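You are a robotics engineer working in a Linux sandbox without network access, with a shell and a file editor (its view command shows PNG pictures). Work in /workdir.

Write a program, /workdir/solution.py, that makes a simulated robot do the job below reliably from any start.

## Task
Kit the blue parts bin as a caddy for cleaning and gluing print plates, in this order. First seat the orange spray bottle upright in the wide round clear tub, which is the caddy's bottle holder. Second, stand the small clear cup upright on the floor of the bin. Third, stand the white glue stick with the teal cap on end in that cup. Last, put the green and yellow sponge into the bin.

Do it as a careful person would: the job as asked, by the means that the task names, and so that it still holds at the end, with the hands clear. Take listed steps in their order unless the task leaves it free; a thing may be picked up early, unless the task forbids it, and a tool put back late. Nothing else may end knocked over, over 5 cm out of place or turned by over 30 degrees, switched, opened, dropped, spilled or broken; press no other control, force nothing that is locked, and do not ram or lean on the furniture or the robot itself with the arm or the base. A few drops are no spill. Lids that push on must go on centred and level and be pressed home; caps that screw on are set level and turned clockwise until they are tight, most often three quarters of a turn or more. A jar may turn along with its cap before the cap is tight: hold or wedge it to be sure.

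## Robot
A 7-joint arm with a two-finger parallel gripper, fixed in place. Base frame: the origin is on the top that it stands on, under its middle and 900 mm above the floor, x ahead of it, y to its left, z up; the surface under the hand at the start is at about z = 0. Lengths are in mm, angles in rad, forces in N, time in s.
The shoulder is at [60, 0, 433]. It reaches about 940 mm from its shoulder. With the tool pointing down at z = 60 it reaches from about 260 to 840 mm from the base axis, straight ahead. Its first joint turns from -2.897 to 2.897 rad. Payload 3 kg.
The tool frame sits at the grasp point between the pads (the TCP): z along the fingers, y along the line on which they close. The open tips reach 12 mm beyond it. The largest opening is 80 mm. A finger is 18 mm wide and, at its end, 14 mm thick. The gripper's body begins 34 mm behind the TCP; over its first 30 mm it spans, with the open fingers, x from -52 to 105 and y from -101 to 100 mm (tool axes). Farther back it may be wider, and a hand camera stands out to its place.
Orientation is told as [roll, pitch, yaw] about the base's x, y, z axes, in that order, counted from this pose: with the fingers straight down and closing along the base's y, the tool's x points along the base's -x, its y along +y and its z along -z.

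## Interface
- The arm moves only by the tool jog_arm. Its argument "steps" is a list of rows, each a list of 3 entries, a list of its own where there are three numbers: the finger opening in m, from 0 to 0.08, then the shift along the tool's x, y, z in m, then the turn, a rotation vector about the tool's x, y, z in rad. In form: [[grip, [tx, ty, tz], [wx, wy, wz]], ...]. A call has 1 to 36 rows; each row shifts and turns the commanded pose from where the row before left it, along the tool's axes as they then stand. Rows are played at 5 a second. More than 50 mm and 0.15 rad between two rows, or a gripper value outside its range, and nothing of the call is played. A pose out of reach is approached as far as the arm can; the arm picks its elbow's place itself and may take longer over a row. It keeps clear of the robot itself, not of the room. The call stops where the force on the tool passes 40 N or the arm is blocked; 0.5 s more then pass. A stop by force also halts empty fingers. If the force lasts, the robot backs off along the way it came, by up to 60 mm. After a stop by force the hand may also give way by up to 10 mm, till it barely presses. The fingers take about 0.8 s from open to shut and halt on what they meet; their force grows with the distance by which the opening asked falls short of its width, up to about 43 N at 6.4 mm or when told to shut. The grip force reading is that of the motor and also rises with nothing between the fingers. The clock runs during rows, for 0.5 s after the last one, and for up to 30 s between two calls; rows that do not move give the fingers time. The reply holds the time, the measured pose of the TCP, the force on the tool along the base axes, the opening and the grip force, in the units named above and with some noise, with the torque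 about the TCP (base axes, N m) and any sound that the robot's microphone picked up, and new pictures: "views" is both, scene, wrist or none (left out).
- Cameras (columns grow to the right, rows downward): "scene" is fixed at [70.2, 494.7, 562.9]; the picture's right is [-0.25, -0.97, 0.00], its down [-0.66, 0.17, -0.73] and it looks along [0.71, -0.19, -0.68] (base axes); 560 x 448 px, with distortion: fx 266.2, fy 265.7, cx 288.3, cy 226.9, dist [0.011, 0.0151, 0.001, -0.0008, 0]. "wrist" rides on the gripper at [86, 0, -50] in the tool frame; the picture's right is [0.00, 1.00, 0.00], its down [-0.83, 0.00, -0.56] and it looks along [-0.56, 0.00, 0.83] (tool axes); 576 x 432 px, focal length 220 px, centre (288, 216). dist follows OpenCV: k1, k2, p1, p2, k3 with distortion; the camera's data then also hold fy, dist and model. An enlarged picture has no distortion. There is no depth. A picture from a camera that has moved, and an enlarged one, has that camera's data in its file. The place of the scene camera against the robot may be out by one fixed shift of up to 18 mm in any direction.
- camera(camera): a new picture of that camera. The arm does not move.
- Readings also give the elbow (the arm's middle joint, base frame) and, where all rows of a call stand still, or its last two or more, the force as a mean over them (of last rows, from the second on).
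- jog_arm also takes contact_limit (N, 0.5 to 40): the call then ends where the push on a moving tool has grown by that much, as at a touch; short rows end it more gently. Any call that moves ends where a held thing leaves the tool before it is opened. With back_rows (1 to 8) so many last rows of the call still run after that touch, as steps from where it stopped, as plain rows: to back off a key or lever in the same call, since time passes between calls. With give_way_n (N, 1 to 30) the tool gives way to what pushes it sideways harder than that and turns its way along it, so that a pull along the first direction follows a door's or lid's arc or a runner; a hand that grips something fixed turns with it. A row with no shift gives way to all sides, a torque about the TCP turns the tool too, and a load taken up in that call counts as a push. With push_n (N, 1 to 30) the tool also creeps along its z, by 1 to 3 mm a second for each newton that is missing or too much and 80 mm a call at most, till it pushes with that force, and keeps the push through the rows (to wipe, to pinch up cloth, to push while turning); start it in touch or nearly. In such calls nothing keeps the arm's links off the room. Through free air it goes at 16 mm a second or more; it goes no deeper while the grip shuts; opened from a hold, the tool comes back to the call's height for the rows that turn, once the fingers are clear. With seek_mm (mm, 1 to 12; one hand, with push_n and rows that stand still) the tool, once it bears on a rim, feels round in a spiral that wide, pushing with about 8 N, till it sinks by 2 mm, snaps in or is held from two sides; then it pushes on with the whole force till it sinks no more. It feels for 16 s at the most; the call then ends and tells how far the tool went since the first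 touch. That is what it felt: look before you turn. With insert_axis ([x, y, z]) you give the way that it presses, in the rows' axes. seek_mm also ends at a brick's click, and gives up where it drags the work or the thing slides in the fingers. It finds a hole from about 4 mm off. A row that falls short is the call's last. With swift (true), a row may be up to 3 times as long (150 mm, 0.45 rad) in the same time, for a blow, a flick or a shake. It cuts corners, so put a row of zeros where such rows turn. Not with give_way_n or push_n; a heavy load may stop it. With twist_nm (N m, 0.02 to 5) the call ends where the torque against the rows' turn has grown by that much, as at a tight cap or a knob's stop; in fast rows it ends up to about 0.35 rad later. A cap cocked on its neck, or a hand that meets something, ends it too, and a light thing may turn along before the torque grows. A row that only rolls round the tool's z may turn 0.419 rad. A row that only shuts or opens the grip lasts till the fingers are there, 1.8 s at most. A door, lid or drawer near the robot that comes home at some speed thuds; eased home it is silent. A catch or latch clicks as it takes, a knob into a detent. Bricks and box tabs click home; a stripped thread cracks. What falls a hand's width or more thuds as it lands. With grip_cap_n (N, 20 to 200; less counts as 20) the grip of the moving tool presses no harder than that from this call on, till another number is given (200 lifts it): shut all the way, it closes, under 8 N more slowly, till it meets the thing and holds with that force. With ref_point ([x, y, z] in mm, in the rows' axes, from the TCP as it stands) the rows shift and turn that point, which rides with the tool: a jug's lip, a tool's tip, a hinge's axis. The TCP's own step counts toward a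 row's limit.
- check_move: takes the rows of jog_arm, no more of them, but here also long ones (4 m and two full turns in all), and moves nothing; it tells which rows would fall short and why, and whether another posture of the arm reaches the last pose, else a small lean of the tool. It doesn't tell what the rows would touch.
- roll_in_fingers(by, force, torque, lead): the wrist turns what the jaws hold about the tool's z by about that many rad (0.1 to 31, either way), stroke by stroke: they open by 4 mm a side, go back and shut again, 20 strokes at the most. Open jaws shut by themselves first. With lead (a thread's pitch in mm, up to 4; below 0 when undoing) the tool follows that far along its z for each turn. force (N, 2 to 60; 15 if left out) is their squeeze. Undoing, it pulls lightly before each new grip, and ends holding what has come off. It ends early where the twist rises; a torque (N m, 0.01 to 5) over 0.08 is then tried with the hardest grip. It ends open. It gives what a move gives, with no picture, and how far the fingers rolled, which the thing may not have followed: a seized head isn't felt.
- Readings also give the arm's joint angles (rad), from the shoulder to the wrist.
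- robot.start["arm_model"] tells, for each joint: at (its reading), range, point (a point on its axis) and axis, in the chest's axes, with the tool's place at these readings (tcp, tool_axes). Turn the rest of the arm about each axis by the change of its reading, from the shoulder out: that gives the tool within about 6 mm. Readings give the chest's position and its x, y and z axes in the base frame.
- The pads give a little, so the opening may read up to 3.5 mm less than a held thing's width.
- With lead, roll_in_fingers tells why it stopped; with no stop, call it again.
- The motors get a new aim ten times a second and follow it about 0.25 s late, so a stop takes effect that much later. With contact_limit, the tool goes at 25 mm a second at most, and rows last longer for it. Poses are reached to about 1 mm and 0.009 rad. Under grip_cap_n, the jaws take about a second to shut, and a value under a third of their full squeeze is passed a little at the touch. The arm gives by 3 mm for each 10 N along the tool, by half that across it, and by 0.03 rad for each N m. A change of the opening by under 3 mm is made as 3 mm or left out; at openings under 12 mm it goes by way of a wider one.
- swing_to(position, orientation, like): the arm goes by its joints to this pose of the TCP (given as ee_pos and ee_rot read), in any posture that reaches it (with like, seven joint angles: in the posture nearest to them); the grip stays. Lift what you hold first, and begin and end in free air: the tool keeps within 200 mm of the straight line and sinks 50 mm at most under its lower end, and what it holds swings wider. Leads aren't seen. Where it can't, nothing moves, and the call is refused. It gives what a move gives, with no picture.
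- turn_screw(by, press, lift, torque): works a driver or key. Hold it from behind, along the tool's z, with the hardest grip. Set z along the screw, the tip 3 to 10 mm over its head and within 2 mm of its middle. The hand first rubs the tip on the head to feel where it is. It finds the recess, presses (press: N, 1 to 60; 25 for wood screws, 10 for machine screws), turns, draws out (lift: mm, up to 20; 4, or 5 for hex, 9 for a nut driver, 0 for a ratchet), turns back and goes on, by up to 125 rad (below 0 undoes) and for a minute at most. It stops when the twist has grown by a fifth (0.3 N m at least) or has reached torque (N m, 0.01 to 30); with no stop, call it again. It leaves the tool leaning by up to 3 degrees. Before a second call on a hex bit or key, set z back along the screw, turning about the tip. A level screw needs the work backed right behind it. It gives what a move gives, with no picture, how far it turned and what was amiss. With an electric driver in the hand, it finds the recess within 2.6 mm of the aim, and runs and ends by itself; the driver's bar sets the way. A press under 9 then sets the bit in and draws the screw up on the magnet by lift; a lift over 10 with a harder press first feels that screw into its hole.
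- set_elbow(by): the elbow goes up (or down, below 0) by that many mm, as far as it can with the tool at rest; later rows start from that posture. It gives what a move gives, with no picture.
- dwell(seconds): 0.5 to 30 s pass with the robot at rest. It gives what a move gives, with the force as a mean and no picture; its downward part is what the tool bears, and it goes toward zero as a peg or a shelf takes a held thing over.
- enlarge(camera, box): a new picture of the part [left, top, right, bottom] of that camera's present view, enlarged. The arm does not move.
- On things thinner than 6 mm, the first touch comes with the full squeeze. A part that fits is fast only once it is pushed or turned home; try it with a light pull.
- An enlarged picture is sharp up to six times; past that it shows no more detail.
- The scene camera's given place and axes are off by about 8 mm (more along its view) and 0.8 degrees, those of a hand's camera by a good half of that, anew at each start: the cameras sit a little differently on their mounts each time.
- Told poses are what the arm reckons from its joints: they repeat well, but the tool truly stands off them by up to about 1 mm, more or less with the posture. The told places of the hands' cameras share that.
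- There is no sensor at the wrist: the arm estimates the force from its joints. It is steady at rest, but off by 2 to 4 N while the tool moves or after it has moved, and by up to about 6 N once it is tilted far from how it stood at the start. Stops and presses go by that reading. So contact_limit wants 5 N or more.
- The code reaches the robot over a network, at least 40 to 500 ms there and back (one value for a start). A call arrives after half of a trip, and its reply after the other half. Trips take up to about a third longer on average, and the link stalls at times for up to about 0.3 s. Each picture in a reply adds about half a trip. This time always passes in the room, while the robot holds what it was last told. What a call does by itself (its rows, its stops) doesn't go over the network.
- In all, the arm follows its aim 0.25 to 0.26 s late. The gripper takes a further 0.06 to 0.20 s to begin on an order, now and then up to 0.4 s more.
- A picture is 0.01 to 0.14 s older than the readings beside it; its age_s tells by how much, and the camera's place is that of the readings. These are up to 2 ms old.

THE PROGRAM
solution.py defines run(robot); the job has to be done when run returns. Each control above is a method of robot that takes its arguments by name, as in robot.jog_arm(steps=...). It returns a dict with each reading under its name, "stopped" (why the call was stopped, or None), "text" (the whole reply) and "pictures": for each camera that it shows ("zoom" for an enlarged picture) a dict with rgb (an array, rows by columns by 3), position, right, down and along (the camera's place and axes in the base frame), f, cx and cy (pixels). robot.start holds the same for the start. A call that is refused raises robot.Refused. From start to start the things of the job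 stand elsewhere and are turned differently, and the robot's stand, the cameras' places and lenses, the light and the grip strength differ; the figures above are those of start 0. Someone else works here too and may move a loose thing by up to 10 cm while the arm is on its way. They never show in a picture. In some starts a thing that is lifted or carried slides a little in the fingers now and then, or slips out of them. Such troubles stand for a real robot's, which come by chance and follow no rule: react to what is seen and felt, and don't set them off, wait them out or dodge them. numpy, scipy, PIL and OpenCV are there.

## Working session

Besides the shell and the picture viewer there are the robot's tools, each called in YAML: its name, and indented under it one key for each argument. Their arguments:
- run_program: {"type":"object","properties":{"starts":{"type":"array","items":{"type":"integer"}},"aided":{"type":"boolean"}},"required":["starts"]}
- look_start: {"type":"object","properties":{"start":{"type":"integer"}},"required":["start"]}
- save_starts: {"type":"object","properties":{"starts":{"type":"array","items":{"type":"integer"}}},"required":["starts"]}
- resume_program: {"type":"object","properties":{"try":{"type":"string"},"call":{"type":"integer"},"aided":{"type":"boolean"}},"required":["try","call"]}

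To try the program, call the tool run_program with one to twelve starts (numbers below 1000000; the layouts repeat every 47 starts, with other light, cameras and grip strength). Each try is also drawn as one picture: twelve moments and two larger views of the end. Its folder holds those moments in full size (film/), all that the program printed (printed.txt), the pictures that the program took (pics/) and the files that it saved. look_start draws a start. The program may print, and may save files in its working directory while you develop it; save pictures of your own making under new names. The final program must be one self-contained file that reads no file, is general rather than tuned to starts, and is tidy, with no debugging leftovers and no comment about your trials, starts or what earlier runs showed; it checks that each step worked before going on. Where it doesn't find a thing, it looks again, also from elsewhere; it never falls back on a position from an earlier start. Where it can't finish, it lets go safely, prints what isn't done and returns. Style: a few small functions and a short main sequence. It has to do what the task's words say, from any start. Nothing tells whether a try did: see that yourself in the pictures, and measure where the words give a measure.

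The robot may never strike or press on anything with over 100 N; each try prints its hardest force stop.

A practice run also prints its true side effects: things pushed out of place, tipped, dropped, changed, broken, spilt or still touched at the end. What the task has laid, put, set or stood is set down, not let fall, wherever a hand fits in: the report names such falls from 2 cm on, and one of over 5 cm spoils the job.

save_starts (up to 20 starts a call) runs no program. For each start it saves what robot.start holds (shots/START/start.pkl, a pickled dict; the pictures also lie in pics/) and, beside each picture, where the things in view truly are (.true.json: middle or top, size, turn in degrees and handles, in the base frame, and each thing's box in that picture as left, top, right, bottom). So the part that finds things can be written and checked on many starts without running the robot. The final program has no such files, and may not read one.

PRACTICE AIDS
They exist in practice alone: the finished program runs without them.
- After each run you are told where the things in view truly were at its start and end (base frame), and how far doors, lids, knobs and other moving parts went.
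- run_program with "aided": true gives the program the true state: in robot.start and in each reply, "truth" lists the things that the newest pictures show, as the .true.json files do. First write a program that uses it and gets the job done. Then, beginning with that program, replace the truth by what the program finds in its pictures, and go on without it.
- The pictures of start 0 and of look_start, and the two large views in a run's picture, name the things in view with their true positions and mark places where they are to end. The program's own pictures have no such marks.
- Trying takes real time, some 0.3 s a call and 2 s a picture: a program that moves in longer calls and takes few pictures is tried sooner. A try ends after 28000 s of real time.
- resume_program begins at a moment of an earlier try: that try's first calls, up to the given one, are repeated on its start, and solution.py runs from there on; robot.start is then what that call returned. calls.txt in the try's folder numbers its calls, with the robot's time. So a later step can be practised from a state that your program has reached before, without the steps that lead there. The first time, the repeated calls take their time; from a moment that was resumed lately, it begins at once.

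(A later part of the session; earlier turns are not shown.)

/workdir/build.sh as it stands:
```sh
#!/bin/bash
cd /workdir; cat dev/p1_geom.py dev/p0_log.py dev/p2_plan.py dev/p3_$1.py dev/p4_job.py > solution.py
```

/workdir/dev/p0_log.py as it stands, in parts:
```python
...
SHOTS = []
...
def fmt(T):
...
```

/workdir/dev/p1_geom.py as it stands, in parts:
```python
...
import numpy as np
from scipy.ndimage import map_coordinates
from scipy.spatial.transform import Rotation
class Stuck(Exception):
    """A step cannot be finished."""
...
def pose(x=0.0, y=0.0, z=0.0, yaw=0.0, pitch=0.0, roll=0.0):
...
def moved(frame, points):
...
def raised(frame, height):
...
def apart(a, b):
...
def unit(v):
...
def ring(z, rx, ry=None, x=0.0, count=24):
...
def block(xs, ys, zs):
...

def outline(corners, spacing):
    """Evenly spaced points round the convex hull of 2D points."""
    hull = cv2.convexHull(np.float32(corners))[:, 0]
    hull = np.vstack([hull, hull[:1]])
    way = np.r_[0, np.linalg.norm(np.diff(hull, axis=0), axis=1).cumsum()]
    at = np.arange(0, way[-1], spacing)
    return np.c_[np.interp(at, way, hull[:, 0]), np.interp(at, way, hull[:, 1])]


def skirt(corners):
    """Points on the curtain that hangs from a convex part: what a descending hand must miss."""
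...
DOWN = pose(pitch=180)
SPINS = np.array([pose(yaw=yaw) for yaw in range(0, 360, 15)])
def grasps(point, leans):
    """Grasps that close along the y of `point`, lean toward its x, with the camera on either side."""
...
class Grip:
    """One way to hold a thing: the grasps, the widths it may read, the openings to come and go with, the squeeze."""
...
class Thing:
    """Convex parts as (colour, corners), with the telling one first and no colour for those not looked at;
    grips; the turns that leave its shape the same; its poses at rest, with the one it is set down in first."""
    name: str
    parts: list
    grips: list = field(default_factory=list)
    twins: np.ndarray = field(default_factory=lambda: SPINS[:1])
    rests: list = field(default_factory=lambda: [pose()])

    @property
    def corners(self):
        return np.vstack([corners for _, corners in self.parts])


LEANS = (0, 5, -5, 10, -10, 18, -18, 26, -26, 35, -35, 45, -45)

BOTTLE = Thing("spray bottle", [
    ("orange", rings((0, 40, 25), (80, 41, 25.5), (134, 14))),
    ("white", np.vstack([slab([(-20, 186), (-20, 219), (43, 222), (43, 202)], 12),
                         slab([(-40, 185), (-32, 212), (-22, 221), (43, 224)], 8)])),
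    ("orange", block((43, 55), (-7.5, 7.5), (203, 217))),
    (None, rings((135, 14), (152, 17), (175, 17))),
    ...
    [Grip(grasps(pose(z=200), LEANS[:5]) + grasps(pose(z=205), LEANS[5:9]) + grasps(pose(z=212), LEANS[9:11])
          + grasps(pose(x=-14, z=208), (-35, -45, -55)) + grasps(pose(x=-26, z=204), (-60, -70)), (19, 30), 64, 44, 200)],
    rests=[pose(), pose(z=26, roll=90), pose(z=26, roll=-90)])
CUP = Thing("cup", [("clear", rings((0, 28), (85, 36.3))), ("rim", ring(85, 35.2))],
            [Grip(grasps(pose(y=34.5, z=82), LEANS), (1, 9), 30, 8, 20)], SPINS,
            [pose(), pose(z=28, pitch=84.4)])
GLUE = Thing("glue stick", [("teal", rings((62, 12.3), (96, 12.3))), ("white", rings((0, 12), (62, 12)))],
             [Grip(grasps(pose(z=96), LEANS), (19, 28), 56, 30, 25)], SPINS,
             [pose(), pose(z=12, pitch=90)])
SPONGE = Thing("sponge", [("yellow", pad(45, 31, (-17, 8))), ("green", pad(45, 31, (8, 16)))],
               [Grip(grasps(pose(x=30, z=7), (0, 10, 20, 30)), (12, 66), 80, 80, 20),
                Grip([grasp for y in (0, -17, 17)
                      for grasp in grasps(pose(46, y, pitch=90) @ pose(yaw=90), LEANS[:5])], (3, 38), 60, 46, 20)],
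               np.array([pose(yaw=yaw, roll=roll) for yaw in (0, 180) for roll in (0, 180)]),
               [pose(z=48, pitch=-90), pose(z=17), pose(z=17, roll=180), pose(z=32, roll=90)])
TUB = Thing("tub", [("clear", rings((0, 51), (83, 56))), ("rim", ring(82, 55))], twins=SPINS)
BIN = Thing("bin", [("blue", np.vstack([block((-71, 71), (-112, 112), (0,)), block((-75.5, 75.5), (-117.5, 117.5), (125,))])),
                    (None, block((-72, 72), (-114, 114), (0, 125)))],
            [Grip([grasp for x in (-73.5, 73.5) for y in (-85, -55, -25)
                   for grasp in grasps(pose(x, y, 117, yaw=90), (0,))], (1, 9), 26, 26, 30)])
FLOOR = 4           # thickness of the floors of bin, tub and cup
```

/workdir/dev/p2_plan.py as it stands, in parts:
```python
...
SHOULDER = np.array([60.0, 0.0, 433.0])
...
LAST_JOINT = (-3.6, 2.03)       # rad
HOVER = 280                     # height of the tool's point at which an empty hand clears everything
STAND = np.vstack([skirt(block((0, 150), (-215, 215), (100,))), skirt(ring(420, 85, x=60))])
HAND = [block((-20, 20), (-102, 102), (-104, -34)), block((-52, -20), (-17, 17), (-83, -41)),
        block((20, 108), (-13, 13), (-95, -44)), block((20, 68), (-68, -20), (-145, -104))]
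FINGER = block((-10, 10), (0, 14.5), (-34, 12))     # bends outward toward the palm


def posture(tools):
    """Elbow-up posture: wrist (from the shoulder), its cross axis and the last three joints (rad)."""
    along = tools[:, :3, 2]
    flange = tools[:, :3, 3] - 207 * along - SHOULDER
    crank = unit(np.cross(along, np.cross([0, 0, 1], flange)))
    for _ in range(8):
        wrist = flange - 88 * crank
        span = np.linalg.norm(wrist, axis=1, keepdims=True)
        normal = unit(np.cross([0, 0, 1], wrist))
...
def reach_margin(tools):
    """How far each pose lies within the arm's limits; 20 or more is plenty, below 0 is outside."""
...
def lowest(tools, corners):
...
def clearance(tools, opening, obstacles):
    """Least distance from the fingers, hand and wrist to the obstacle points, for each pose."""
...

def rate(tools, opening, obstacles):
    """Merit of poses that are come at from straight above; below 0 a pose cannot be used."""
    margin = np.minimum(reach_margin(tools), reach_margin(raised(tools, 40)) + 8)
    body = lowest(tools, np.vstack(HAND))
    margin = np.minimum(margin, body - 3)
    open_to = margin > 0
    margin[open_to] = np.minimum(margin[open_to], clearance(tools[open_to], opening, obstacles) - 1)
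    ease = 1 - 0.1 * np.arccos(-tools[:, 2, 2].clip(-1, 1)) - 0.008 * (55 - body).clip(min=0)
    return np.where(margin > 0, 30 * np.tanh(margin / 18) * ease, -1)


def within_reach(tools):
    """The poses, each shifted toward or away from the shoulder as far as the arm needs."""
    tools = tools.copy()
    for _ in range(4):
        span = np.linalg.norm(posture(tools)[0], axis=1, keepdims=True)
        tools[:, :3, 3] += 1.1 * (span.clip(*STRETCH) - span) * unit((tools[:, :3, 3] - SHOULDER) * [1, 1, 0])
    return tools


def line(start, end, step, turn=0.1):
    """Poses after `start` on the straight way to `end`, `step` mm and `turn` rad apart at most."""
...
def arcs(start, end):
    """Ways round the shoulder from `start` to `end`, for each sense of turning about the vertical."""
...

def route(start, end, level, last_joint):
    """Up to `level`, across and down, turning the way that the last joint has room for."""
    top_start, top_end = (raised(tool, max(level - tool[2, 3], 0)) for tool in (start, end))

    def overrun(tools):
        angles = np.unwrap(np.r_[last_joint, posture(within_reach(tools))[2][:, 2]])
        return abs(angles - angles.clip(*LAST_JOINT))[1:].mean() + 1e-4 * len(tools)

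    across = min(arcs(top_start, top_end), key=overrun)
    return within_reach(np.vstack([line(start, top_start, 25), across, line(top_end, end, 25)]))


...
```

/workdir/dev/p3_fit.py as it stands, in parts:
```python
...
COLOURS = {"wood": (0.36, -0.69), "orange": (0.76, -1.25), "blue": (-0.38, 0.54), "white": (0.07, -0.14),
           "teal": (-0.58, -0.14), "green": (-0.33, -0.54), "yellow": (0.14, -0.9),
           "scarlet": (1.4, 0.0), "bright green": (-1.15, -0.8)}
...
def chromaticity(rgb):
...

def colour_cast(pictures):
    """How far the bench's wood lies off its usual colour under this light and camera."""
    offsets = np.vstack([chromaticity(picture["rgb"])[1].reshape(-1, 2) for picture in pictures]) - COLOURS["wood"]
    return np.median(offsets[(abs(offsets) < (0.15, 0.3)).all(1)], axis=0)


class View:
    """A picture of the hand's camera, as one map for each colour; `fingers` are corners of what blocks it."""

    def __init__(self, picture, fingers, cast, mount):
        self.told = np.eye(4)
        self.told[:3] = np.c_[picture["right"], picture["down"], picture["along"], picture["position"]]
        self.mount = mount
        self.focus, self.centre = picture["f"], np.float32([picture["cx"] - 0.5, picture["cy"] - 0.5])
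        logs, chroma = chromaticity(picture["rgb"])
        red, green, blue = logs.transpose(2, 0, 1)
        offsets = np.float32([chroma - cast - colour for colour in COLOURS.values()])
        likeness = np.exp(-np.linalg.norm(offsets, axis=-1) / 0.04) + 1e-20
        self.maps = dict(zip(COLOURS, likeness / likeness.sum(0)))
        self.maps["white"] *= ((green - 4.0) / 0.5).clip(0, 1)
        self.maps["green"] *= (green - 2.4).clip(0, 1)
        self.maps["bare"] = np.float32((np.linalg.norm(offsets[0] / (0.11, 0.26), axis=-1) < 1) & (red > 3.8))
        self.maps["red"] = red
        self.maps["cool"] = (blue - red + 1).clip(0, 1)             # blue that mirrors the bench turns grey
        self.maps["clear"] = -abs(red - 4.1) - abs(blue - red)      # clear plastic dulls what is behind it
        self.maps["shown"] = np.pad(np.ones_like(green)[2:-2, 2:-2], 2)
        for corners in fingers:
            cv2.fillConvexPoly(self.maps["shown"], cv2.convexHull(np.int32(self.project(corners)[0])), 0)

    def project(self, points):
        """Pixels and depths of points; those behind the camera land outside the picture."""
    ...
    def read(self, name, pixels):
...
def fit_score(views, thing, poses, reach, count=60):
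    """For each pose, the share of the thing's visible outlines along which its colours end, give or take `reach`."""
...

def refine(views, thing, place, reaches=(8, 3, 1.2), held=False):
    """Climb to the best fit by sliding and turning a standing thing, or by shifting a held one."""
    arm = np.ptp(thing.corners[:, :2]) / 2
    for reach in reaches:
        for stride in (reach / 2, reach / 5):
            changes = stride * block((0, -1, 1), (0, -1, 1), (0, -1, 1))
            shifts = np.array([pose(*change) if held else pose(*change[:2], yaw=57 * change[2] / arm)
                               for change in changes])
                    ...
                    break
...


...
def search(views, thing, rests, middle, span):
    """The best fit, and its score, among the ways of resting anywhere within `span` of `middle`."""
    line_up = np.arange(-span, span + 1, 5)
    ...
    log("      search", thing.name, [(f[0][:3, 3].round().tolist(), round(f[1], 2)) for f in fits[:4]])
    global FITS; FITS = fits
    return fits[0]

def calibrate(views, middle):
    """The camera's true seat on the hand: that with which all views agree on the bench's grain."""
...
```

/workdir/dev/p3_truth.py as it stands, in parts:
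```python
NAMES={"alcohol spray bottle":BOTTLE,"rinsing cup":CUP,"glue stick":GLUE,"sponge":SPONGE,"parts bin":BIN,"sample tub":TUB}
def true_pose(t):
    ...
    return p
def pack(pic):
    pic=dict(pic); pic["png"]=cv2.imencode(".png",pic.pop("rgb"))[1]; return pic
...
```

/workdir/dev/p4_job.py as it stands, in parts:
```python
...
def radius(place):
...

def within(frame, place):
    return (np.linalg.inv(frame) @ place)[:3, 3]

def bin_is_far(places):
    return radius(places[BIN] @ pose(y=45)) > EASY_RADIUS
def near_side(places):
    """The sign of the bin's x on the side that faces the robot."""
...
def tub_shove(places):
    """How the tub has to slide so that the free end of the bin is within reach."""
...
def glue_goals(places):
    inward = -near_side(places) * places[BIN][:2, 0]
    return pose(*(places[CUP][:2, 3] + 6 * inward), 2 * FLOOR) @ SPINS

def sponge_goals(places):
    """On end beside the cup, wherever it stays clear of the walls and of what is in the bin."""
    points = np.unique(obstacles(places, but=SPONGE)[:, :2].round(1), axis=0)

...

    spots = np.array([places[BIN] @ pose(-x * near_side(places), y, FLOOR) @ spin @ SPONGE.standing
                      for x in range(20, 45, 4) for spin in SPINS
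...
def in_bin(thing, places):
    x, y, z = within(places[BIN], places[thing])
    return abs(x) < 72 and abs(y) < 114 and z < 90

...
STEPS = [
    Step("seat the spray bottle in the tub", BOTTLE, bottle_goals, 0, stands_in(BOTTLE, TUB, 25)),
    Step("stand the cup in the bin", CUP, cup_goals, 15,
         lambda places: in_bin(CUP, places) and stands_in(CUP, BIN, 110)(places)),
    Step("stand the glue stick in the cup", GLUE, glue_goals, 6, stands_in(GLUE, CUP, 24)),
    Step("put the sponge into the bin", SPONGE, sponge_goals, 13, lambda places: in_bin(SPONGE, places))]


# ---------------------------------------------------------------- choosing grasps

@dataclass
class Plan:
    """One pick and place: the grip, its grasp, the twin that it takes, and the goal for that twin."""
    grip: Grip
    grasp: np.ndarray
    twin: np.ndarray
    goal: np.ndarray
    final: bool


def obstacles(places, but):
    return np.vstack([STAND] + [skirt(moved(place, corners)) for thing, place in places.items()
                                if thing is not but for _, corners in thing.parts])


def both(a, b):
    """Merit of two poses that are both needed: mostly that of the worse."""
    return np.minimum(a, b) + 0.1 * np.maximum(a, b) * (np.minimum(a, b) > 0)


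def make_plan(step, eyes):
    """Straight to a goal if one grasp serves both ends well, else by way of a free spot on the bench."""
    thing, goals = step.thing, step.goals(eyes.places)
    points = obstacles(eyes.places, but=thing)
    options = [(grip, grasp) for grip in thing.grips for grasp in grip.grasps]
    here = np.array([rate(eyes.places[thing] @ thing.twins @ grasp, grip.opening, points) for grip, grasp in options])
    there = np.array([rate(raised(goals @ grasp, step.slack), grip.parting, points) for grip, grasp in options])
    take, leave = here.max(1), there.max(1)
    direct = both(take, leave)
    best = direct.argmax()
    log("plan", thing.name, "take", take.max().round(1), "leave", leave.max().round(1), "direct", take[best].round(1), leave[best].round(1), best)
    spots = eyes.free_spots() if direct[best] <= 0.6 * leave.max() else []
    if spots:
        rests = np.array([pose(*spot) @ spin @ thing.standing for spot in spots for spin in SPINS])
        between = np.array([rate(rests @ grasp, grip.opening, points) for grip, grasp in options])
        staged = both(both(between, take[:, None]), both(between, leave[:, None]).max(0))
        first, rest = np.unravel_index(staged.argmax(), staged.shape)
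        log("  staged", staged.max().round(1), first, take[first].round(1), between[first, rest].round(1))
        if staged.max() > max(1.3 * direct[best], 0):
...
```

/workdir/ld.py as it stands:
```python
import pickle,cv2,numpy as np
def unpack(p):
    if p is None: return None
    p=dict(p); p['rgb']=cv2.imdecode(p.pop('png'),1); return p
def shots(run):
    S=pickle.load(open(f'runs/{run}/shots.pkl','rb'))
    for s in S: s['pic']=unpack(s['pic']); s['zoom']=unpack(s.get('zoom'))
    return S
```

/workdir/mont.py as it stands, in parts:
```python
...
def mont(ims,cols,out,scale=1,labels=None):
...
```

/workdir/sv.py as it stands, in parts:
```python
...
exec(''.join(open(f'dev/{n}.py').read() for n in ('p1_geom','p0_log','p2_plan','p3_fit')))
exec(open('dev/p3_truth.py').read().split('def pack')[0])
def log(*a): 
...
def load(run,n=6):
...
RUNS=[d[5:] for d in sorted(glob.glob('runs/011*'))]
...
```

```bash
cd /workdir && cp -r dev dev_ctx2 && python3 - <<'E'
s=open('dev/p1_geom.py').read()
s=s.replace("from scipy.ndimage import map_coordinates","from scipy.ndimage import map_coordinates, maximum_filter1d")
s=s.replace('''def outline(''','''def cloud(corners, spacing=20):
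    """Points that fill the box round the corners."""
    return block(*(np.linspace(low, high, int((high - low) / spacing) + 2)
                   for low, high in zip(corners.min(0), corners.max(0))))


def outline(''')
s=s.replace('''    @property
    def corners(self):
        return np.vstack([corners for _, corners in self.parts])
''','''    @property
    def corners(self):
        return np.vstack([corners for _, corners in self.parts])

    def middle(self, place):
        return moved(place, self.corners.min(0) + np.ptp(self.corners, axis=0) / 2)
''')
s=s.replace('''(19, 30), 64, 44, 200)],''','''(19, 30), 64, 44, 200),
     Grip(grasps(pose(z=139, yaw=90), (75, -75, 90, -90)), (22, 40), 52, 52, 200)],''')
s=s.replace('''[Grip(grasps(pose(y=34.5, z=82), LEANS), (1, 9), 30, 8, 20)], SPINS,''','''[Grip(grasps(pose(y=34.5, z=76), LEANS[:5]) + grasps(pose(y=34.5, z=80), LEANS[5:]), (1, 9), 30, 8, 20),
             Grip(grasps(pose(x=6, z=60), (75, 90)), (45, 74), 80, 80, 20)], SPINS,''')
s=s.replace('''[Grip(grasps(pose(z=96), LEANS), (19, 28), 56, 30, 25)], SPINS,''','''[Grip(grasps(pose(z=87), LEANS) + grasps(pose(x=5, z=80), (55, 65, 75)), (19, 28), 56, 30, 25)], SPINS,''')
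s=s.replace("grasps(pose(46, y, pitch=90) @ pose(yaw=90), LEANS[:5])]","grasps(pose(39, y, pitch=90) @ pose(yaw=90), LEANS[:5] + (-45, 45))]")
s=s.replace("pose(z=17), pose(z=17, roll=180)","pose(z=16.5), pose(z=16.5, roll=180)")
open('dev/p1_geom.py','w').write(s)

s=open('dev/p2_plan.py').read()
s=s.replace('''FINGER = block((-10, 10), (0, 14.5), (-34, 12))     # bends outward toward the palm
''','''FINGER = block((-10, 10), (0, 14.5), (-34, 12))     # bends outward toward the palm
HAND_CLOUD = np.vstack([cloud(part) for part in HAND] + [ring(z, 45, count=12) for z in range(-290, -100, 25)])
CELL, CORNER, CELLS = 6, np.array([-60, -900]), (190, 300)      # the grid of the bench's maps
CARRY_GAP = 26                  # kept under a carried thing: it has not far to fall if it slips


def finger_points(opening):
    """One set of corners for each finger."""
    corners = np.vstack([FINGER, block((-11, 11), (11, 26), (-34, -23))]) + (0, opening / 2, 0)
    return np.array([corners, corners * (1, -1, 1)])
''')
a=s.index('def rate('); b=s.index('def within_reach')
s=s[:a]+'''def disc(radius):
    return cv2.getStructuringElement(cv2.MORPH_ELLIPSE, (2 * round(radius / CELL) + 1,) * 2)


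def stamp(heights, things, height=None):
    """The map with the outlines of the things, given with their places, filled in."""
    heights = heights.copy()
    for thing, place in things:
        corners = moved(place, thing.corners)
        hull = cv2.convexHull(np.int32(((corners[:, :2] - CORNER) / CELL).round())[:, ::-1].copy())
        cv2.fillConvexPoly(heights, hull, corners[:, 2].max() if height is None else height)
    return heights


def sink(heights, tools, points):
    """For each pose, how deep the deepest of the points that it carries lies under the map."""
    world = points @ tools[:, :3, :3].transpose(0, 2, 1) + tools[:, None, :3, 3]
    cells = np.int32((world[..., :2] - CORNER) / CELL + 0.5).clip(0, np.array(CELLS) - 1)
    return (heights[cells[..., 0], cells[..., 1]] - world[..., 2]).max(1)


class Room:
    """What stands in the way while one thing is handled: known things, and a height map of the rest."""

    def __init__(self, places, clutter, but):
        others = sorted(((thing, place) for thing, place in places.items() if thing is not but),
                        key=lambda other: moved(other[1], other[0].corners)[:, 2].max())
        self.points = np.vstack([STAND] + [skirt(moved(place, corners)) for thing, place in others
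                                           for _, corners in thing.parts])
        self.clutter = cv2.dilate(clutter, disc(6))
        self.relief = cv2.dilate(np.maximum(clutter, stamp(0 * clutter, others)), disc(20))

    def rate(self, tools, opening):
        """Merit of poses that are come at from above; below 0 a pose cannot be used."""
        fingers = np.vstack(finger_points(opening))
        body = lowest(tools, np.vstack(HAND))
        margin = np.min([reach_margin(tools), reach_margin(raised(tools, 40)) + 8, body - 3,
                         20 * (lowest(tools, fingers) - 1)], axis=0)
        fit = margin > 0
        margin[fit] = np.minimum(margin[fit], clearance(tools[fit], opening, self.points) - 1)
        ease = 1 - 0.1 * np.arccos(-tools[:, 2, 2].clip(-1, 1)) - 0.008 * (55 - body).clip(min=0)
        ease[fit] *= np.interp(sink(self.clutter, tools[fit], np.vstack([HAND_CLOUD, fingers])),
                               (-3, 6, 40), (1, 0.25, 0.02))
        return np.where(margin > 0, 30 * np.tanh(margin / 18) * ease, -1)


'''+s[b:]
a=s.index('def route(')
s=s[:a]+'''def crossing(start, end, last_joint):
    """The way round the shoulder that turns in the sense that the last joint has room for."""
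    def overrun(tools):
        angles = np.unwrap(np.r_[last_joint, posture(tools)[2][:, 2]])
        return abs(angles - angles.clip(*LAST_JOINT))[1:].mean() + 1e-4 * len(tools)

    return min((within_reach(tools) for tools in arcs(start, end)), key=overrun)


# ---------------------------------------------------------------- moving

class Arm:
    """The robot's moves in terms of poses; `reading` is its latest reply."""

    def __init__(self, robot):
        self.robot = robot
        self.reading = robot.start
        self.opening = 80.0

    @property
    def tool(self):
        roll, pitch, yaw = np.degrees(self.reading["ee_rot"])
        return pose(*self.reading["ee_pos"], yaw, pitch, roll) @ DOWN

    @property
    def joints(self):
        return self.reading["joint angles"]

    def jog(self, steps, **limits):
        rows = [[self.opening / 1000, (step[:3, 3] / 1000).tolist(),
                 Rotation.from_matrix(step[:3, :3]).as_rotvec().tolist()] for step in steps]
        self.reading = self.robot.jog_arm(steps=rows, **limits)
        log("   jog", len(rows), limits, self.reading)
        return not self.reading["stopped"]

    def raise_elbow(self, tolerance):
        """Turning the hand swings the elbow aside, where it has less room and reach."""
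        if abs(self.joints[2]) > tolerance:
            self.reading = self.robot.set_elbow(by=150)
            log("   elbow", self.reading)

    def follow(self, tools, step=25, **limits):
        """Go through the poses, `step` mm a row at most; False if something stopped the arm or it fell short."""
        path = [self.tool]
        for tool in tools:
            path += list(line(path[-1], tool, step, 0.14))
        for first in range(1, len(path), 36):
            self.raise_elbow(0.3 if first > 1 else np.inf)
            leg = np.array([self.tool] + path[first:first + 36])
            if not self.jog(np.linalg.inv(leg[:-1]) @ leg[1:], **limits):
                return False
        if apart(self.tool, path[-1]) >= 8: log("   SHORT", round(apart(self.tool, path[-1]), 1))
        return apart(self.tool, path[-1]) < 8

    def move(self, target, step=20, **limits):
        return self.follow([target], step, **limits)

    def travel(self, target, level=HOVER):
        """Take the empty hand up to `level`, across and down to a pose in free air."""
        start, end = (raised(tool, max(level - tool[2, 3], 0)) for tool in (self.tool, target))
        across = within_reach(np.vstack([line(self.tool, start, 30), crossing(start, end, self.joints[6])]))
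        arrived = self.follow(across, 35)
        self.raise_elbow(0.12)
        return arrived and self.follow(within_reach(line(self.tool, target, 30)), 35)

    def carry(self, target, load, relief):
        """Take the `load`, points in the tool's frame, to above the target, no higher than the way asks."""
        way = np.vstack([self.tool[None], crossing(self.tool, target, self.joints[6])])
        need = np.maximum(sink(relief, way, load) + CARRY_GAP, sink(relief, way, HAND_CLOUD) + 15)
        way[:, 2, 3] = maximum_filter1d(way[:, 2, 3] + need, 3)
        log("   carry heights", (way[:, 2, 3] + (way[:, 2, :3] @ load.T).min(1)).round().astype(int).tolist())
        arrived = self.follow(within_reach(way))
        self.raise_elbow(0.2)
        return arrived

    def fingers(self, opening, force=200):
        self.opening = float(opening)
        self.jog([np.eye(4)], grip_cap_n=force)
        self.jog([np.eye(4)] * 2)

    def holds(self, grip):
        return self.opening == 0 and grip.widths[0] < self.reading["width"] < grip.widths[1]


'''
open('dev/p2_plan.py','w').write(s)

s=open('dev/p3_fit.py').read()
s=s.replace('''    global FITS; FITS = fits
    return fits[0]''','''    return fits''')
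s=s.replace('"""The best fit, and its score, among','"""Fits with their scores, best first, among')
a=s.index('def refine'); b=s.index('def cue')
s=s[:a]+'''def refine(views, thing, place, reaches=(8, 3, 1.2)):
    """Climb to the best fit by sliding and turning the thing on what it rests on; gives place and score."""
    lever = np.ptp(moved(place, thing.corners)[:, :2], axis=0).max() / 2
    for reach in reaches:
        for stride in (reach / 2, reach / 5):
            shifts = np.array([pose(x, y, yaw=np.degrees(turn / lever))
                               for x, y, turn in stride * block((0, -1, 1), (0, -1, 1), (0, -1, 1))])
            for _ in range(8):
                middle = pose(*thing.middle(place))
                trials = middle @ shifts @ np.linalg.inv(middle) @ place
                scores = fit_score(views, thing, trials, reach)
                if scores.max() < scores[0] + 1e-4:
                    break
                place = trials[scores.argmax()]
    return place, fit_score(views, thing, place[None], 2.5)[0]


'''+s[b:]
s=s.replace('''        self.maps["bare"] = np.float32((np.linalg.norm(offsets[0] / (0.11, 0.26), axis=-1) < 1) & (red > 3.8))
''','''        self.maps["bare"] = np.float32((np.linalg.norm(offsets[0] / (0.11, 0.26), axis=-1) < 1) & (red > 3.8))
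''')
open('dev/p3_fit.py','w').write(s)
E
cat > dev/p3_see.py <<'E'
def carve(views, places):
    """Where the bench is bare, and how high whatever else stands on it can be, given what was seen past it."""
    grid = block(*(corner + CELL * np.arange(count) for corner, count in zip(CORNER, CELLS)), (0,))
    levels = np.arange(0, 130, 10)
    free = np.zeros((len(levels), *CELLS), bool)
    for view in views:
        speckle = cv2.blur(abs(view.maps["red"] - cv2.blur(view.maps["red"], (5, 5))), (5, 5))
        bare = cv2.erode(view.maps["bare"] * view.maps["shown"] * (speckle < 0.03), np.ones((3, 3)))
        for cells, level in zip(free, levels):
            pixels = view.project(grid.reshape(*CELLS, 3) + (0, 0, level))[0]
            cells |= cv2.remap(bare, pixels, None, cv2.INTER_NEAREST) > 0
    loose = [(thing, place) for thing, place in places.items() if thing is not TUB]
    known = cv2.dilate(stamp(np.zeros(CELLS, np.float32), loose, 1), disc(12)) > 0
    heights = cv2.morphologyEx(np.float32(10 * (~free).cumprod(0).sum(0) * ~known), cv2.MORPH_OPEN, disc(6))
    bench = cv2.morphologyEx(np.uint8(free[0]), cv2.MORPH_CLOSE, disc(130))
    return bench & (heights == 0), heights * bench


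class Eyes:
    """What the hand's camera has shown: the places of the things, the bare bench and the clutter on it."""

    SURE = 0.3      # the least score of a fit that is believed

    def __init__(self, arm):
        self.arm = arm
        self.first = arm.robot.start["pictures"]["wrist"]
        self.cast = colour_cast(self.first)
        self.mount = pose()
        self.camera = np.linalg.inv(arm.tool) @ self.view(self.first).told
        self.places = {}
        self.bare = self.clutter = None

    def view(self, picture):
        fingers = moved(self.arm.tool, finger_points(self.arm.reading["width"]))
        return View(picture, fingers, self.cast, self.mount)

    def look(self):
        return self.view(self.arm.robot.camera(camera="wrist")["pictures"]["wrist"])

    def zoom(self, points):
        """An enlarged view that takes in the points, as far as the camera sees them."""
        local = moved(np.linalg.inv(self.arm.tool @ self.camera), points)
        centre = np.array([self.first["cx"], self.first["cy"]])
        pixels = local[:, :2] / local[:, 2:].clip(min=20) * self.first["f"] + centre
        low = (pixels.min(0) - 15).clip(0, 2 * centre - 100)
        box = np.r_[low, (pixels.max(0) + 15).clip(low + 100, 2 * centre)].astype(int).tolist()
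        return self.view(self.arm.robot.enlarge(camera="wrist", box=box)["pictures"]["zoom"])

    def circle(self, centre, height):
        """Stop at three stations round a point, with the camera on another side each time."""
        for turn in (-75, 45, 165)[::1 if self.arm.joints[6] > -0.8 else -1]:
            station = pose(*centre[:2], height, bearing(centre) + turn) @ pose(-40) @ DOWN
            if self.arm.travel(station, height):
                yield

    def sweep(self, heading, radius, height):
        centre = moved(pose(*SHOULDER, heading), (radius, 0, 0))
        return [self.look() for _ in self.circle(centre, height)]

    def find_bin(self, views):
        """Its y is taken to lead away from the robot. False if the views do not show it."""
        place = search(views, BIN, BIN.rests, (450, 0), 750)[0][0]
        self.places[BIN] = place @ pose(yaw=180 * (within(place, pose(*SHOULDER))[1] > 0))
        log("bin", fmt(self.places[BIN]), fit_score(views, BIN, place[None], 25).round(2))
        return fit_score(views, BIN, place[None], 25)[0] > 0.2

    def survey(self):
        """Find the bin, then look over the bench before and beside it, away from the wall behind."""
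        scene = self.arm.robot.start["pictures"]["scene"]
        if not (self.find_bin([self.view(self.first), View(scene, [], colour_cast(scene), pose())])
                or self.find_bin(self.sweep(bearing(self.arm.tool[:3, 3]), 310, 400))):
            raise Stuck("the bin is not to be seen")
        views = self.sweep(bearing(self.places[BIN][:3, 3]), 380, 390)
        self.find_bin(views)
        views += self.sweep(bearing(self.places[BIN][:3, 3]), radius(self.places[BIN]) - 60, 330)
        views += self.sweep(bearing(SHOULDER + self.places[BIN][:3, 1]), 620, 360)
        self.mount = calibrate(views, 0.8 * self.places[BIN][:2, 3])
        for view in views:
            view.mount = self.mount
        self.places[BIN] = refine(views, BIN, self.places[BIN])[0]
        for thing in (BOTTLE, CUP, GLUE, SPONGE):
            place, score = search(views, thing, thing.rests, 0.7 * self.places[BIN][:2, 3], 600)[0]
            report("survey", thing, place, score)
            if score > 0.5 * self.SURE:
                self.places[thing] = place
        self.bare, self.clutter = carve(views, self.places)
        keep("maps", self.bare, self.clutter, dict(self.places))

    def confirm(self, thing):
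        """From where the hand is: whether the thing is still at its place, which is made more exact."""
        expected = self.places[thing]
        place, score = refine([self.zoom(moved(expected, thing.corners))], thing, expected, (5, 2.5, 1.2))
        report("confirm", thing, place, score)
        if score < self.SURE or apart(place, expected) > 8:
            return False
        self.places[thing] = place
        return True

    def study(self, thing, around):
        """Look from three sides at a place, or at the bin if it is in there; True if the thing is found."""
        inside = over_bin(self.places, around)
        centre = self.places[BIN][:3, 3] if inside else around
        region = block((-90, 90), (-90, 90), (0, 100)) + (*centre[:2], 0)
        region = moved(self.places[BIN], BIN.corners) if inside else region
        if thing in self.places:
            region = np.vstack([region, moved(self.places[thing], thing.corners)])
        views = [self.zoom(region) for _ in self.circle(centre, HOVER + 20)]
        found = False
        for other, expected in list(self.places.items()):
            if other is thing or inside and over_bin(self.places, other.middle(expected)):
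                place, score = refine(views, other, expected)
                report("study", other, place, score)
                if score > self.SURE:
                    self.places[other], found = place, found or other is thing
        if not found:
            rests = [raised(rest, FLOOR * inside) for rest in thing.rests]
            place, score = refine(views, thing, search(views, thing, rests, centre, 130)[0][0], (3, 1.2))
            report("near by", thing, place, score)
            if score > self.SURE:
                self.places[thing], found = place, True
        return found

    def find(self, thing, around=None):
        """Look where the thing should be; failing that, over the whole bench, each time from elsewhere."""
        if around is not None and self.study(thing, around):
            return
        heading = bearing(SHOULDER + self.places[BIN][:3, 1])
        for near, far, height in ((380, 660, 350), (320, 540, 300)):
            self.places.pop(thing, None)
            views = self.sweep(heading, near, height) + self.sweep(heading, far, height)
            for place, _ in search(views, thing, thing.rests, 0.7 * self.places[BIN][:2, 3], 600)[:2]:
                self.places[thing] = place
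                if self.study(thing, thing.middle(place)):
                    return
        self.places.pop(thing)
        raise Stuck(f"the {thing.name} is not to be found")

    def sag(self, thing, place):
        """How far below `place` the held thing seems to hang, and how clearly it shows."""
        depths = np.arange(-10, 42, 1.5)
        trials = np.array([pose(x, y, -depth) @ place for depth in depths for x, y, _ in ring(0, 2, count=4)])
        scores = fit_score([self.look()], thing, trials, 4).reshape(len(depths), -1).max(1)
        report("sag", thing, raised(place, -depths[scores.argmax()]), scores.max(), depths[scores.argmax()])
        return depths[scores.argmax()], scores.max()

    def free_spots(self, thing):
        """Up to three bare places with room round them, on the robot's side of the bin, easy to reach."""
        others = [(other, place) for other, place in self.places.items() if other is not thing]
        room = CELL * cv2.distanceTransform(stamp(self.bare, others, 0), cv2.DIST_L2, 5)
        spots = CORNER + CELL * np.argwhere(room > 48)
        sides = (spots - self.places[BIN][:2, 3]) @ self.places[BIN][:2, 0] * near_side(self.places)
        merits = (3 * room[room > 48].clip(max=90) - abs(np.hypot(*(spots - SHOULDER[:2]).T) - 560)
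                  - 0.3 * np.hypot(*(spots - self.places[thing][:2, 3]).T) - 1e4 * (sides < 100))
        chosen = []
        for spot in spots[np.argsort(-merits)[:(merits > -1e3).sum()]]:
            if len(chosen) < 3 and all(np.hypot(*(spot - other)) > 70 for other in chosen):
                chosen.append(spot)
        log("   spots", [within(self.places[BIN], pose(*spot))[:2].round().tolist() for spot in chosen])
        return chosen


E
python3 - <<'E'
s=open('/workdir/dev/p3_fit.py').read()
a=s.index('def colour_cast'); b=s.index('class View')
s=s[:a]+'''def colour_cast(picture):
    """How far the bench's wood lies off its usual colour under this light and camera."""
    offsets = chromaticity(picture["rgb"])[1].reshape(-1, 2) - COLOURS["wood"]
    return np.median(np.vstack([offsets[(abs(offsets) < (0.15, 0.3)).all(1)], (0, 0)]), axis=0)


'''+s[b:]
open('/workdir/dev/p3_fit.py','w').write(s)
E
cat > t10.py <<'E'
from sv import *
np.set_printoptions(suppress=True,precision=2,linewidth=200)
for r in RUNS:
    S=shots(r); print(r,[colour_cast(s['pic']) for s in S[:6]])
E
python3 t10.py | sed 's/array//g'
```

```text
011_start10 [([ 0.  , -0.06]), ([-0.  , -0.03]), ([ 0.02, -0.06]), ([ 0.01, -0.06]), ([ 0.  , -0.04]), ([ 0.01, -0.07])]
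011_start14 [([ 0.03, -0.02]), ([ 0.02, -0.01]), ([ 0.04, -0.04]), ([ 0.04, -0.02]), ([ 0.03, -0.02]), ([ 0.03, -0.04])]
011_start21 [([0.03, 0.02]), ([0.02, 0.03]), ([0.04, 0.01]), ([0.04, 0.03]), ([0.04, 0.02]), ([0.04, 0.02])]
011_start22 [([ 0.02, -0.01]), ([0.01, 0.01]), ([ 0.03, -0.02]), ([ 0.03, -0.01]), ([ 0.02, -0.  ]), ([ 0.03, -0.02])]
011_start24 [([0.01, 0.01]), ([0.02, 0.02]), ([0.02, 0.02]), ([0.02, 0.04]), ([0.01, 0.04]), ([0.02, 0.  ])]
011_start27 [([0.  , 0.05]), ([0.02, 0.  ]), ([ 0.04, -0.01]), ([0.04, 0.01]), ([0.02, 0.01]), ([ 0.04, -0.02])]
011_start30 [([ 0.04, -0.04]), ([ 0.02, -0.02]), ([ 0.05, -0.04]), ([ 0.04, -0.02]), ([ 0.04, -0.04]), ([ 0.04, -0.05])]
011_start35 [([ 0.03, -0.03]), ([ 0.02, -0.04]), ([ 0.04, -0.05]), ([ 0.05, -0.05]), ([ 0.03, -0.03]), ([ 0.04, -0.05])]
011_start38 [([0.03, 0.  ]), ([0.02, 0.02]), ([ 0.04, -0.02]), ([0.03, 0.  ]), ([0.02, 0.01]), ([0.03, 0.  ])]
011_start42 [([0.01, 0.08]), ([-0.02,  0.1 ]), ([0.01, 0.06]), ([0.01, 0.07]), ([0.01, 0.06]), ([0.  , 0.09])]
011_start45 [([ 0.05, -0.03]), ([ 0.04, -0.02]), ([ 0.06, -0.04]), ([ 0.06, -0.03]), ([ 0.05, -0.03]), ([ 0.05, -0.05])]
011_start6 [([0.03, 0.04]), ([0.01, 0.06]), ([0.02, 0.04]), ([0.03, 0.04]), ([0.01, 0.06]), ([0.02, 0.04])]
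```

```bash
cd /workdir && df -h /workdir | tail -1 && du -sh runs && sed -i 's/grasps(pose(x=5, z=80), (55, 65, 75))/grasps(pose(x=6, z=80), (55, 65, 75))/' dev/p1_geom.py && python3 - <<'E'
s=open('dev/p4_job.py').read()
a=s.index('# ---------------------------------------------------------------- choosing grasps')
head=s[:a]
head=head.replace('''def within(frame, place):''','''def bearing(point):
    return np.degrees(np.arctan2(point[1] - SHOULDER[1], point[0] - SHOULDER[0]))


def within(frame, place):''')
head=head.replace('''def bin_is_far''','''def over_bin(places, point):
    return (abs(within(places[BIN], pose(*point))[:2]) < (74, 116)).all()


def bin_is_far''')
head=head.replace('''    inward = -near_side(places) * places[BIN][:2, 0]
    return pose(*(places[CUP][:2, 3] + 6 * inward), 2 * FLOOR) @ SPINS''','''    return pose(*places[CUP][:2, 3], 2 * FLOOR) @ SPINS''')
head=head.replace("obstacles(places, but=SPONGE)","skirts(places, but=SPONGE)").replace("SPONGE.standing","SPONGE.rests[0]")
head=head.replace('''    x, y, z = within(places[BIN], places[thing])
    return abs(x) < 72 and abs(y) < 114 and z < 90''','''    return over_bin(places, thing.middle(places[thing]))''')
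head=head.replace("CUP, cup_goals, 15,","CUP, cup_goals, 18,").replace("GLUE, glue_goals, 6,","GLUE, glue_goals, 10,").replace("sponge_goals, 13,","sponge_goals, 17,")
s=head+'''# ---------------------------------------------------------------- choosing grasps

@dataclass
class Plan:
    """One pick and place: the grip, its grasp, the twin that it takes, and the goal for that twin."""
    grip: Grip
    grasp: np.ndarray
    twin: np.ndarray
    goal: np.ndarray = None
    final: bool = True


def both(a, b):
    """Merit of two poses that are both needed: mostly that of the worse."""
    return np.minimum(a, b) + 0.1 * np.maximum(a, b) * (np.minimum(a, b) > 0)


def pair(starts, start_merits, ends, end_merits):
    """Which start and which end are good, and ask for little turning of the hand between them."""
    turn = abs(posture(starts)[2][:, 2:] - posture(ends)[2][:, 2])
    merits = both(start_merits[:, None], end_merits) * (1 - 0.04 * turn)
    return np.unravel_index(merits.argmax(), merits.shape)


def make_plan(step, eyes):
    """Straight to a goal if one grasp serves both ends well, else by way of a free spot on the bench."""
    thing, room = step.thing, Room(eyes.places, eyes.clutter, step.thing)
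    starts, goals = eyes.places[thing] @ thing.twins, step.goals(eyes.places)
    options = [(grip, grasp) for grip in thing.grips for grasp in grip.grasps]
    here = np.array([room.rate(starts @ grasp, grip.opening) for grip, grasp in options])
    there = np.array([room.rate(raised(goals @ grasp, step.slack), grip.parting) for grip, grasp in options])
    take, leave = here.max(1), there.max(1)
    direct = both(take, leave)
    best, merit, final = direct.argmax(), direct.max(), True
    merits = there[best]
    log("plan", thing.name, "take", take.max().round(1), "leave", leave.max().round(1), "direct", take[best].round(1), leave[best].round(1), best)
    spots = eyes.free_spots(thing) if merit <= 0.6 * leave.max() else []
    if spots:
        rests = np.array([pose(*spot) @ spin @ thing.rests[0] for spot in spots for spin in SPINS])
        between = np.array([room.rate(rests @ grasp, grip.opening) for grip, grasp in options])
        staged = both(both(between, take[:, None]), both(between, leave[:, None]).max(0))
        log("  staged", staged.max().round(1), staged.max(1).argmax(), take[staged.max(1).argmax()].round(1))
        if staged.max() > 1.3 * merit:
            best, merit, final = staged.max(1).argmax(), staged.max(), False
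            goals, merits = rests, staged[best]
    if merit <= 0:
        raise Stuck(f"the hand has no way to take the {thing.name} to its place")
    grip, grasp = options[best]
    twin, goal = pair(starts @ grasp, here[best], goals @ grasp, merits)
    return Plan(grip, grasp, thing.twins[twin], goals[goal], final)


# ---------------------------------------------------------------- the job

def stand_off(tool):
    """Where the hand comes from and leaves to: straight above, or back along fingers that lean far."""
    return tool @ pose(z=-45) if tool[2, 2] > -0.85 else raised(tool, 45)


def let_go(arm, opening):
    arm.fingers(opening)
    arm.move(stand_off(arm.tool), 8)


def pick(arm, eyes, thing, plan):
    """Close on the thing, looking again on the way down; False if it has moved or was missed."""
    def grasp():
        return eyes.places[thing] @ plan.twin @ plan.grasp

    arm.opening = plan.grip.opening
    if not (arm.travel(raised(stand_off(grasp()), 50)) and eyes.confirm(thing)
            and arm.move(stand_off(grasp())) and eyes.confirm(thing) and arm.move(stand_off(grasp()))):
        return False
    if arm.move(grasp(), 10, contact_limit=9):
        arm.fingers(0, plan.grip.force)
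        log("GRIP", thing.name, arm.reading["width"])
        if arm.holds(plan.grip):
            return True
    let_go(arm, plan.grip.opening)
    return False


def lift(arm, eyes, thing, grip):
    """Lift the gripped thing off the bench; False if it slides far in the fingers or out of them."""
    before, _ = eyes.sag(thing, eyes.places[thing])
    if not (arm.move(raised(arm.tool, CARRY_GAP), 8) and arm.holds(grip)):
        return False
    after, score = eyes.sag(thing, raised(eyes.places[thing], CARRY_GAP))
    return after - before < 10 or score < Eyes.SURE


def set_down(arm, room, thing, plan, goal, slack=0):
    """Carry the thing to the goal and lower it till it touches, or as far as the hand has room."""
    tool = goal @ plan.grasp
    heights = np.arange(-3, slack + 1.0)
    gaps = clearance(np.array([raised(tool, height) for height in heights]), plan.grip.parting, room.points)
    short = heights[np.argmax(gaps >= min(1.5, gaps.max()))]
    log("set down", thing.name, fmt(tool), "short by", short, "room", gaps[[0, -1]].round(1))
    load = moved(np.linalg.inv(plan.grasp), cloud(thing.corners))
    if not (arm.carry(tool, load, room.relief) and arm.move(raised(tool, CARRY_GAP), 14)):
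        return False
    arm.move(raised(tool, short), 5, contact_limit=8)
    return arm.holds(plan.grip)


def shove_tub(arm, eyes, shove):
    """Slide the tub along the bin's floor with the bottle that is held in it."""
    start = raised(arm.tool, 5)
    arm.follow([start, pose(*(shove + 9 * unit(shove))) @ start, pose(*shove) @ start], 5)
    arm.move(raised(arm.tool, -8), 4, contact_limit=8)
    eyes.places[TUB] = pose(*shove) @ eyes.places[TUB]


def deliver(arm, eyes, step, plan):
    """Take the gripped thing to the plan's goal, or else back to where it came from, and let go."""
    thing, room = step.thing, Room(eyes.places, eyes.clutter, step.thing)
    origin = eyes.places[thing] @ plan.twin
    shove = tub_shove(eyes.places) * (thing is BOTTLE and plan.final)
    if not lift(arm, eyes, thing, plan.grip):
        log("SLID", thing.name)
        arm.move(origin @ plan.grasp, 5, contact_limit=8)
        left = origin
    elif set_down(arm, room, thing, plan, pose(*-shove) @ plan.goal, step.slack * plan.final):
        if shove.any():
            shove_tub(arm, eyes, shove)
        left = plan.goal
    elif arm.holds(plan.grip) and set_down(arm, room, thing, plan, origin):
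        log("PUT BACK", thing.name)
        left = origin
    else:
        log("LOST", thing.name)
        left = arm.tool @ np.linalg.inv(plan.grasp)
        left = raised(left, -moved(left, thing.corners)[:, 2].min())
        if arm.holds(plan.grip):
            arm.move(left @ plan.grasp, 5, contact_limit=8)
    let_go(arm, plan.grip.parting)
    eyes.places[thing] = left @ np.linalg.inv(plan.twin)


def carry_out(arm, eyes, step):
    thing = step.thing
    if thing not in eyes.places:
        eyes.find(thing)
    for _ in range(9):
        plan = make_plan(step, eyes)
        log("  grasp", fmt(plan.grasp), "goal in bin", fmt(np.linalg.inv(eyes.places[BIN]) @ plan.goal), plan.final)
        if pick(arm, eyes, thing, plan):
            deliver(arm, eyes, step, plan)
        eyes.find(thing, around=thing.middle(eyes.places[thing]))
        if step.done(eyes.places):
            return
    raise Stuck(f"the {thing.name} did not get to its place")


def draw_bin_nearer(arm, eyes):
    """Slide a far bin a little toward the robot by its side wall."""
    grip, room = BIN.grips[0], Room(eyes.places, eyes.clutter, BIN)
    grasp = grip.grasps[room.rate(eyes.places[BIN] @ np.array(grip.grasps), grip.opening).argmax()]
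    if pick(arm, eyes, BIN, Plan(grip, grasp, pose())):
        slide = pose(*(eyes.places[BIN][:3, :3] @ [8 * near_side(eyes.places), -41, 0]))
        arm.move(slide @ arm.tool, 4)
        let_go(arm, grip.parting)
        for thing in (BIN, TUB):
            eyes.places[thing] = slide @ eyes.places[thing]
    eyes.find(TUB, around=eyes.places[BIN][:3, 3])


def run(robot):
    robot = Spy(robot)
    arm = Arm(robot)
    eyes = Eyes(arm)
    try:
        eyes.survey()
        eyes.find(TUB, around=eyes.places[BIN][:3, 3])
        if bin_is_far(eyes.places):
            draw_bin_nearer(arm, eyes)
        for step in STEPS:
            carry_out(arm, eyes, step)
        for t, p in eyes.places.items(): log("END", t.name, fmt(np.linalg.inv(eyes.places[BIN]) @ p))
    except Stuck as why:
        print("Not done:", why)
    finally:
        pickle.dump(SHOTS, open("shots.pkl", "wb"))
'''
open('dev/p4_job.py','w').write(s)

s=open('dev/p2_plan.py').read()
s=s.replace('''class Room:''','''def skirts(places, but):
    return np.vstack([STAND] + [skirt(moved(place, corners)) for thing, place in places.items()
                                if thing is not but for colour, corners in thing.parts if colour != "rim"])


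class Room:''')
s=s.replace('''        self.points = np.vstack([STAND] + [skirt(moved(place, corners)) for thing, place in others
                                           for _, corners in thing.parts])
''','''        self.points = skirts(places, but)
''')
open('dev/p2_plan.py','w').write(s)

s=open('dev/p0_log.py').read()
t=open('dev/p3_truth.py').read()
s+=t[:t.index('def pack')]+'''TRUTH = {}
class Spy:
    def __init__(s, robot): s.r = robot; s.start = robot.start; s.last = robot.start; s.note(robot.start)
    def note(s, r):
        for t in r.get("truth") or []:
            if t["name"] in NAMES and "centre" in t: TRUTH[t["name"]] = t
    def __getattr__(s, name):
        f = getattr(s.r, name)
        if name == "Refused": return f
        def g(**k):
            r = f(**k); s.note(r)
            for p in (r.get("pictures") or {}).values():
                p = dict(p); p["png"] = cv2.imencode(".jpg" if 0 else ".png", p.pop("rgb"))[1]
                SHOTS.append(dict(tag=name, pic=p, ee=(s.last["ee_pos"], s.last["ee_rot"]), width=s.last["width"], truth=dict(TRUTH)))
            if "ee_pos" in r: s.last = r
            return r
        return g
def keep(tag, *a): SHOTS.append(dict(tag=tag, data=[{k.name: v for k, v in x.items()} if isinstance(x, dict) else x for x in a]))
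def report(tag, thing, place, score, *more):
    t = [t for n, t in TRUTH.items() if NAMES[n] is thing]; e = ""
    if t:
        T = true_pose(t[0]); d = thing.middle(place) - (t[0]["centre"] if (t[0].get("tilt") or 0) > 20 else thing.middle(T))
        e = f"err {d.round(1).tolist()}" + (f" yaw {np.degrees(np.arctan2(*(place[:3,:3] @ T[:3,:3].T)[1::-1,0])):.1f}" if thing.twins is not SPINS else "") + (f" tilt {t[0]['tilt']}" if t[0].get("tilt") else "")
    log("see", f"#{len(SHOTS)}", tag, thing.name, f"{score:.2f}", fmt(place), e, *more)
'''
open('dev/p0_log.py','w').write(s)
E
cat > build.sh <<'E'
#!/bin/bash
cd /workdir; cat dev/p1_geom.py dev/p0_log.py dev/p2_plan.py dev/p3_fit.py dev/p3_see.py dev/p4_job.py $1 > solution.py; python3 -m py_compile solution.py
E
./build.sh; wc -l solution.py; cat lg.sh; python3 -m pyflakes solution.py 2>&1 | head
```

```text
/dev/vda        252G  2.3G   79G   3% /
852M	runs
1109 solution.py
#!/bin/bash
# lg.sh run : short log
grep -v -E "^   (jog|travel)" runs/$1/log.txt | cut -c1-${2:-170}; echo "-- stops"; grep -n -E "STOP|heard" runs/$1/log.txt | sed -E 's/ q=\[[^]]*\]//; s/ r=\[[^]]*\]//' | cut -c1-330
python3.13: No module named pyflakes
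```

```bash
cd /workdir && cat > sv.py <<'E'
# offline harness
from ld import *; from mont import mont
import glob,time,sys,os
exec(''.join(open(f'dev/{n}.py').read() for n in ('p1_geom','p0_log','p2_plan','p3_fit','p3_see','p4_job')))
def log(*a): 
    if os.environ.get('V'): print(*a)
def load(run,n=6):
    S=shots(run); cast=colour_cast(S[0]['pic']); f=f'runs/{run}/mount.npy'
    for s in S:
        for k in ('pic','zoom'):
            if s[k]: s[k]['fingers']=moved(s['tool'],finger_points(s['width']))
    for s in S: s['T']={NAMES[k]:true_pose(t) for k,t in s['truth'].items()}
    M=np.load(f); return S,lambda p:View(p,p['fingers'],cast,M)
def load2(run):
    """new format: list S (index = # in log minus 1), view maker"""
    S=pickle.load(open(f'runs/{run}/shots.pkl','rb')); M=[s['data'][0] for s in S if s['tag']=='mount']; M=M[0] if M else pose()
    cast=colour_cast(dict(rgb=cv2.imread(sorted(glob.glob(f'runs/{run}/pics/000_wrist.png'))[0])[...,::-1])) if glob.glob(f'runs/{run}/pics/000_wrist.png') else None
    for s in S:
        if 'pic' in s:
            r=np.degrees(s['ee'][1]); s['tool']=pose(*s['ee'][0],r[2],r[1],r[0])@DOWN; s['T']={NAMES[k]:true_pose(t) for k,t in s['truth'].items()}
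    if cast is None: cast=colour_cast(unpack(S[0]['pic']))
    def V(i,mount=None):
        s=S[i]; p=unpack(s['pic']); v=View(p,moved(s['tool'],finger_points(s['width'])),cast,M if mount is None else mount); v.bgr=np.ascontiguousarray(p['rgb'][...,::-1]); return v
    return S,V
def draw(pic,view,thing,place,k=1,im=None,col=(0,255,255)):
    if im is None: im=cv2.resize(pic['rgb'][...,::-1] if pic else view.bgr,None,fx=k,fy=k,interpolation=cv2.INTER_CUBIC)
    for c,corners in thing.parts:
        px=(view.project(moved(place,corners))[0]+.5)*k-.5
        if c: cv2.polylines(im,[cv2.convexHull(np.int32(px*16))],True,col,1,cv2.LINE_AA,4)
    return im
def err(place,true):
    d=place[:3,3]-true[:3,3]; yaw=np.degrees(np.arctan2(*(place[:3,:3]@true[:3,:3].T)[1::-1,0])); return np.r_[d,yaw]
RUNS=[d[5:] for d in sorted(glob.glob('runs/011*'))]
PAL={"wood":(60,110,140),"orange":(0,128,255),"blue":(255,0,0),"white":(255,255,255),"teal":(200,200,0),"green":(0,130,0),"yellow":(0,255,255),"scarlet":(0,0,255),"bright green":(0,255,0)}
def paint(v): return np.uint8(sum(v.maps[k][...,None]*np.array(c) for k,c in PAL.items() if k in v.maps).clip(0,255)*(0.5+0.5*v.maps['shown'][...,None]))
def showmap(bare,clutter,places):
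    im=cv2.applyColorMap(np.uint8(clutter*1.9),cv2.COLORMAP_JET); im[clutter==0]=0; im[bare>0]=(120,120,120)
    im=cv2.resize(im,None,fx=3,fy=3,interpolation=cv2.INTER_NEAREST)
    for t,p in places.items():
        t=t if not isinstance(t,str) else [x for x in NAMES.values() if x.name==t][0]
        cv2.polylines(im,[cv2.convexHull(np.int32(((moved(p,t.corners)[:,:2]-CORNER)/CELL+.5)*3)[:,::-1].copy())],True,(255,255,255),1)
    return np.ascontiguousarray(im[::-1,::-1])
E
sed -i 's/^        for view in views:\n            view.mount = self.mount//' dev/p3_see.py; python3 - <<'E'
s=open('/workdir/dev/p3_see.py').read()
s=s.replace("        for view in views:\n            view.mount = self.mount\n","        keep(\"mount\", self.mount)\n        for view in views:\n            view.mount = self.mount\n")
open('/workdir/dev/p3_see.py','w').write(s)
E
./build.sh; cat > t11.py <<'E'
from sv import *
ims=[]
for r in ('011_start22','011_start24','011_start42','011_start38'):
    S,V=load(r); t=time.time(); b,c=carve([V(s['pic']) for s in S[:6]],S[5]['T']); print(time.time()-t); ims.append(showmap(b,c,S[5]['T']))
mont(ims,2,'v.png')
E
python3 t11.py
```

```text
0.5875396728515625
0.5071554183959961
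0.5157272815704346
0.5192747116088867
```

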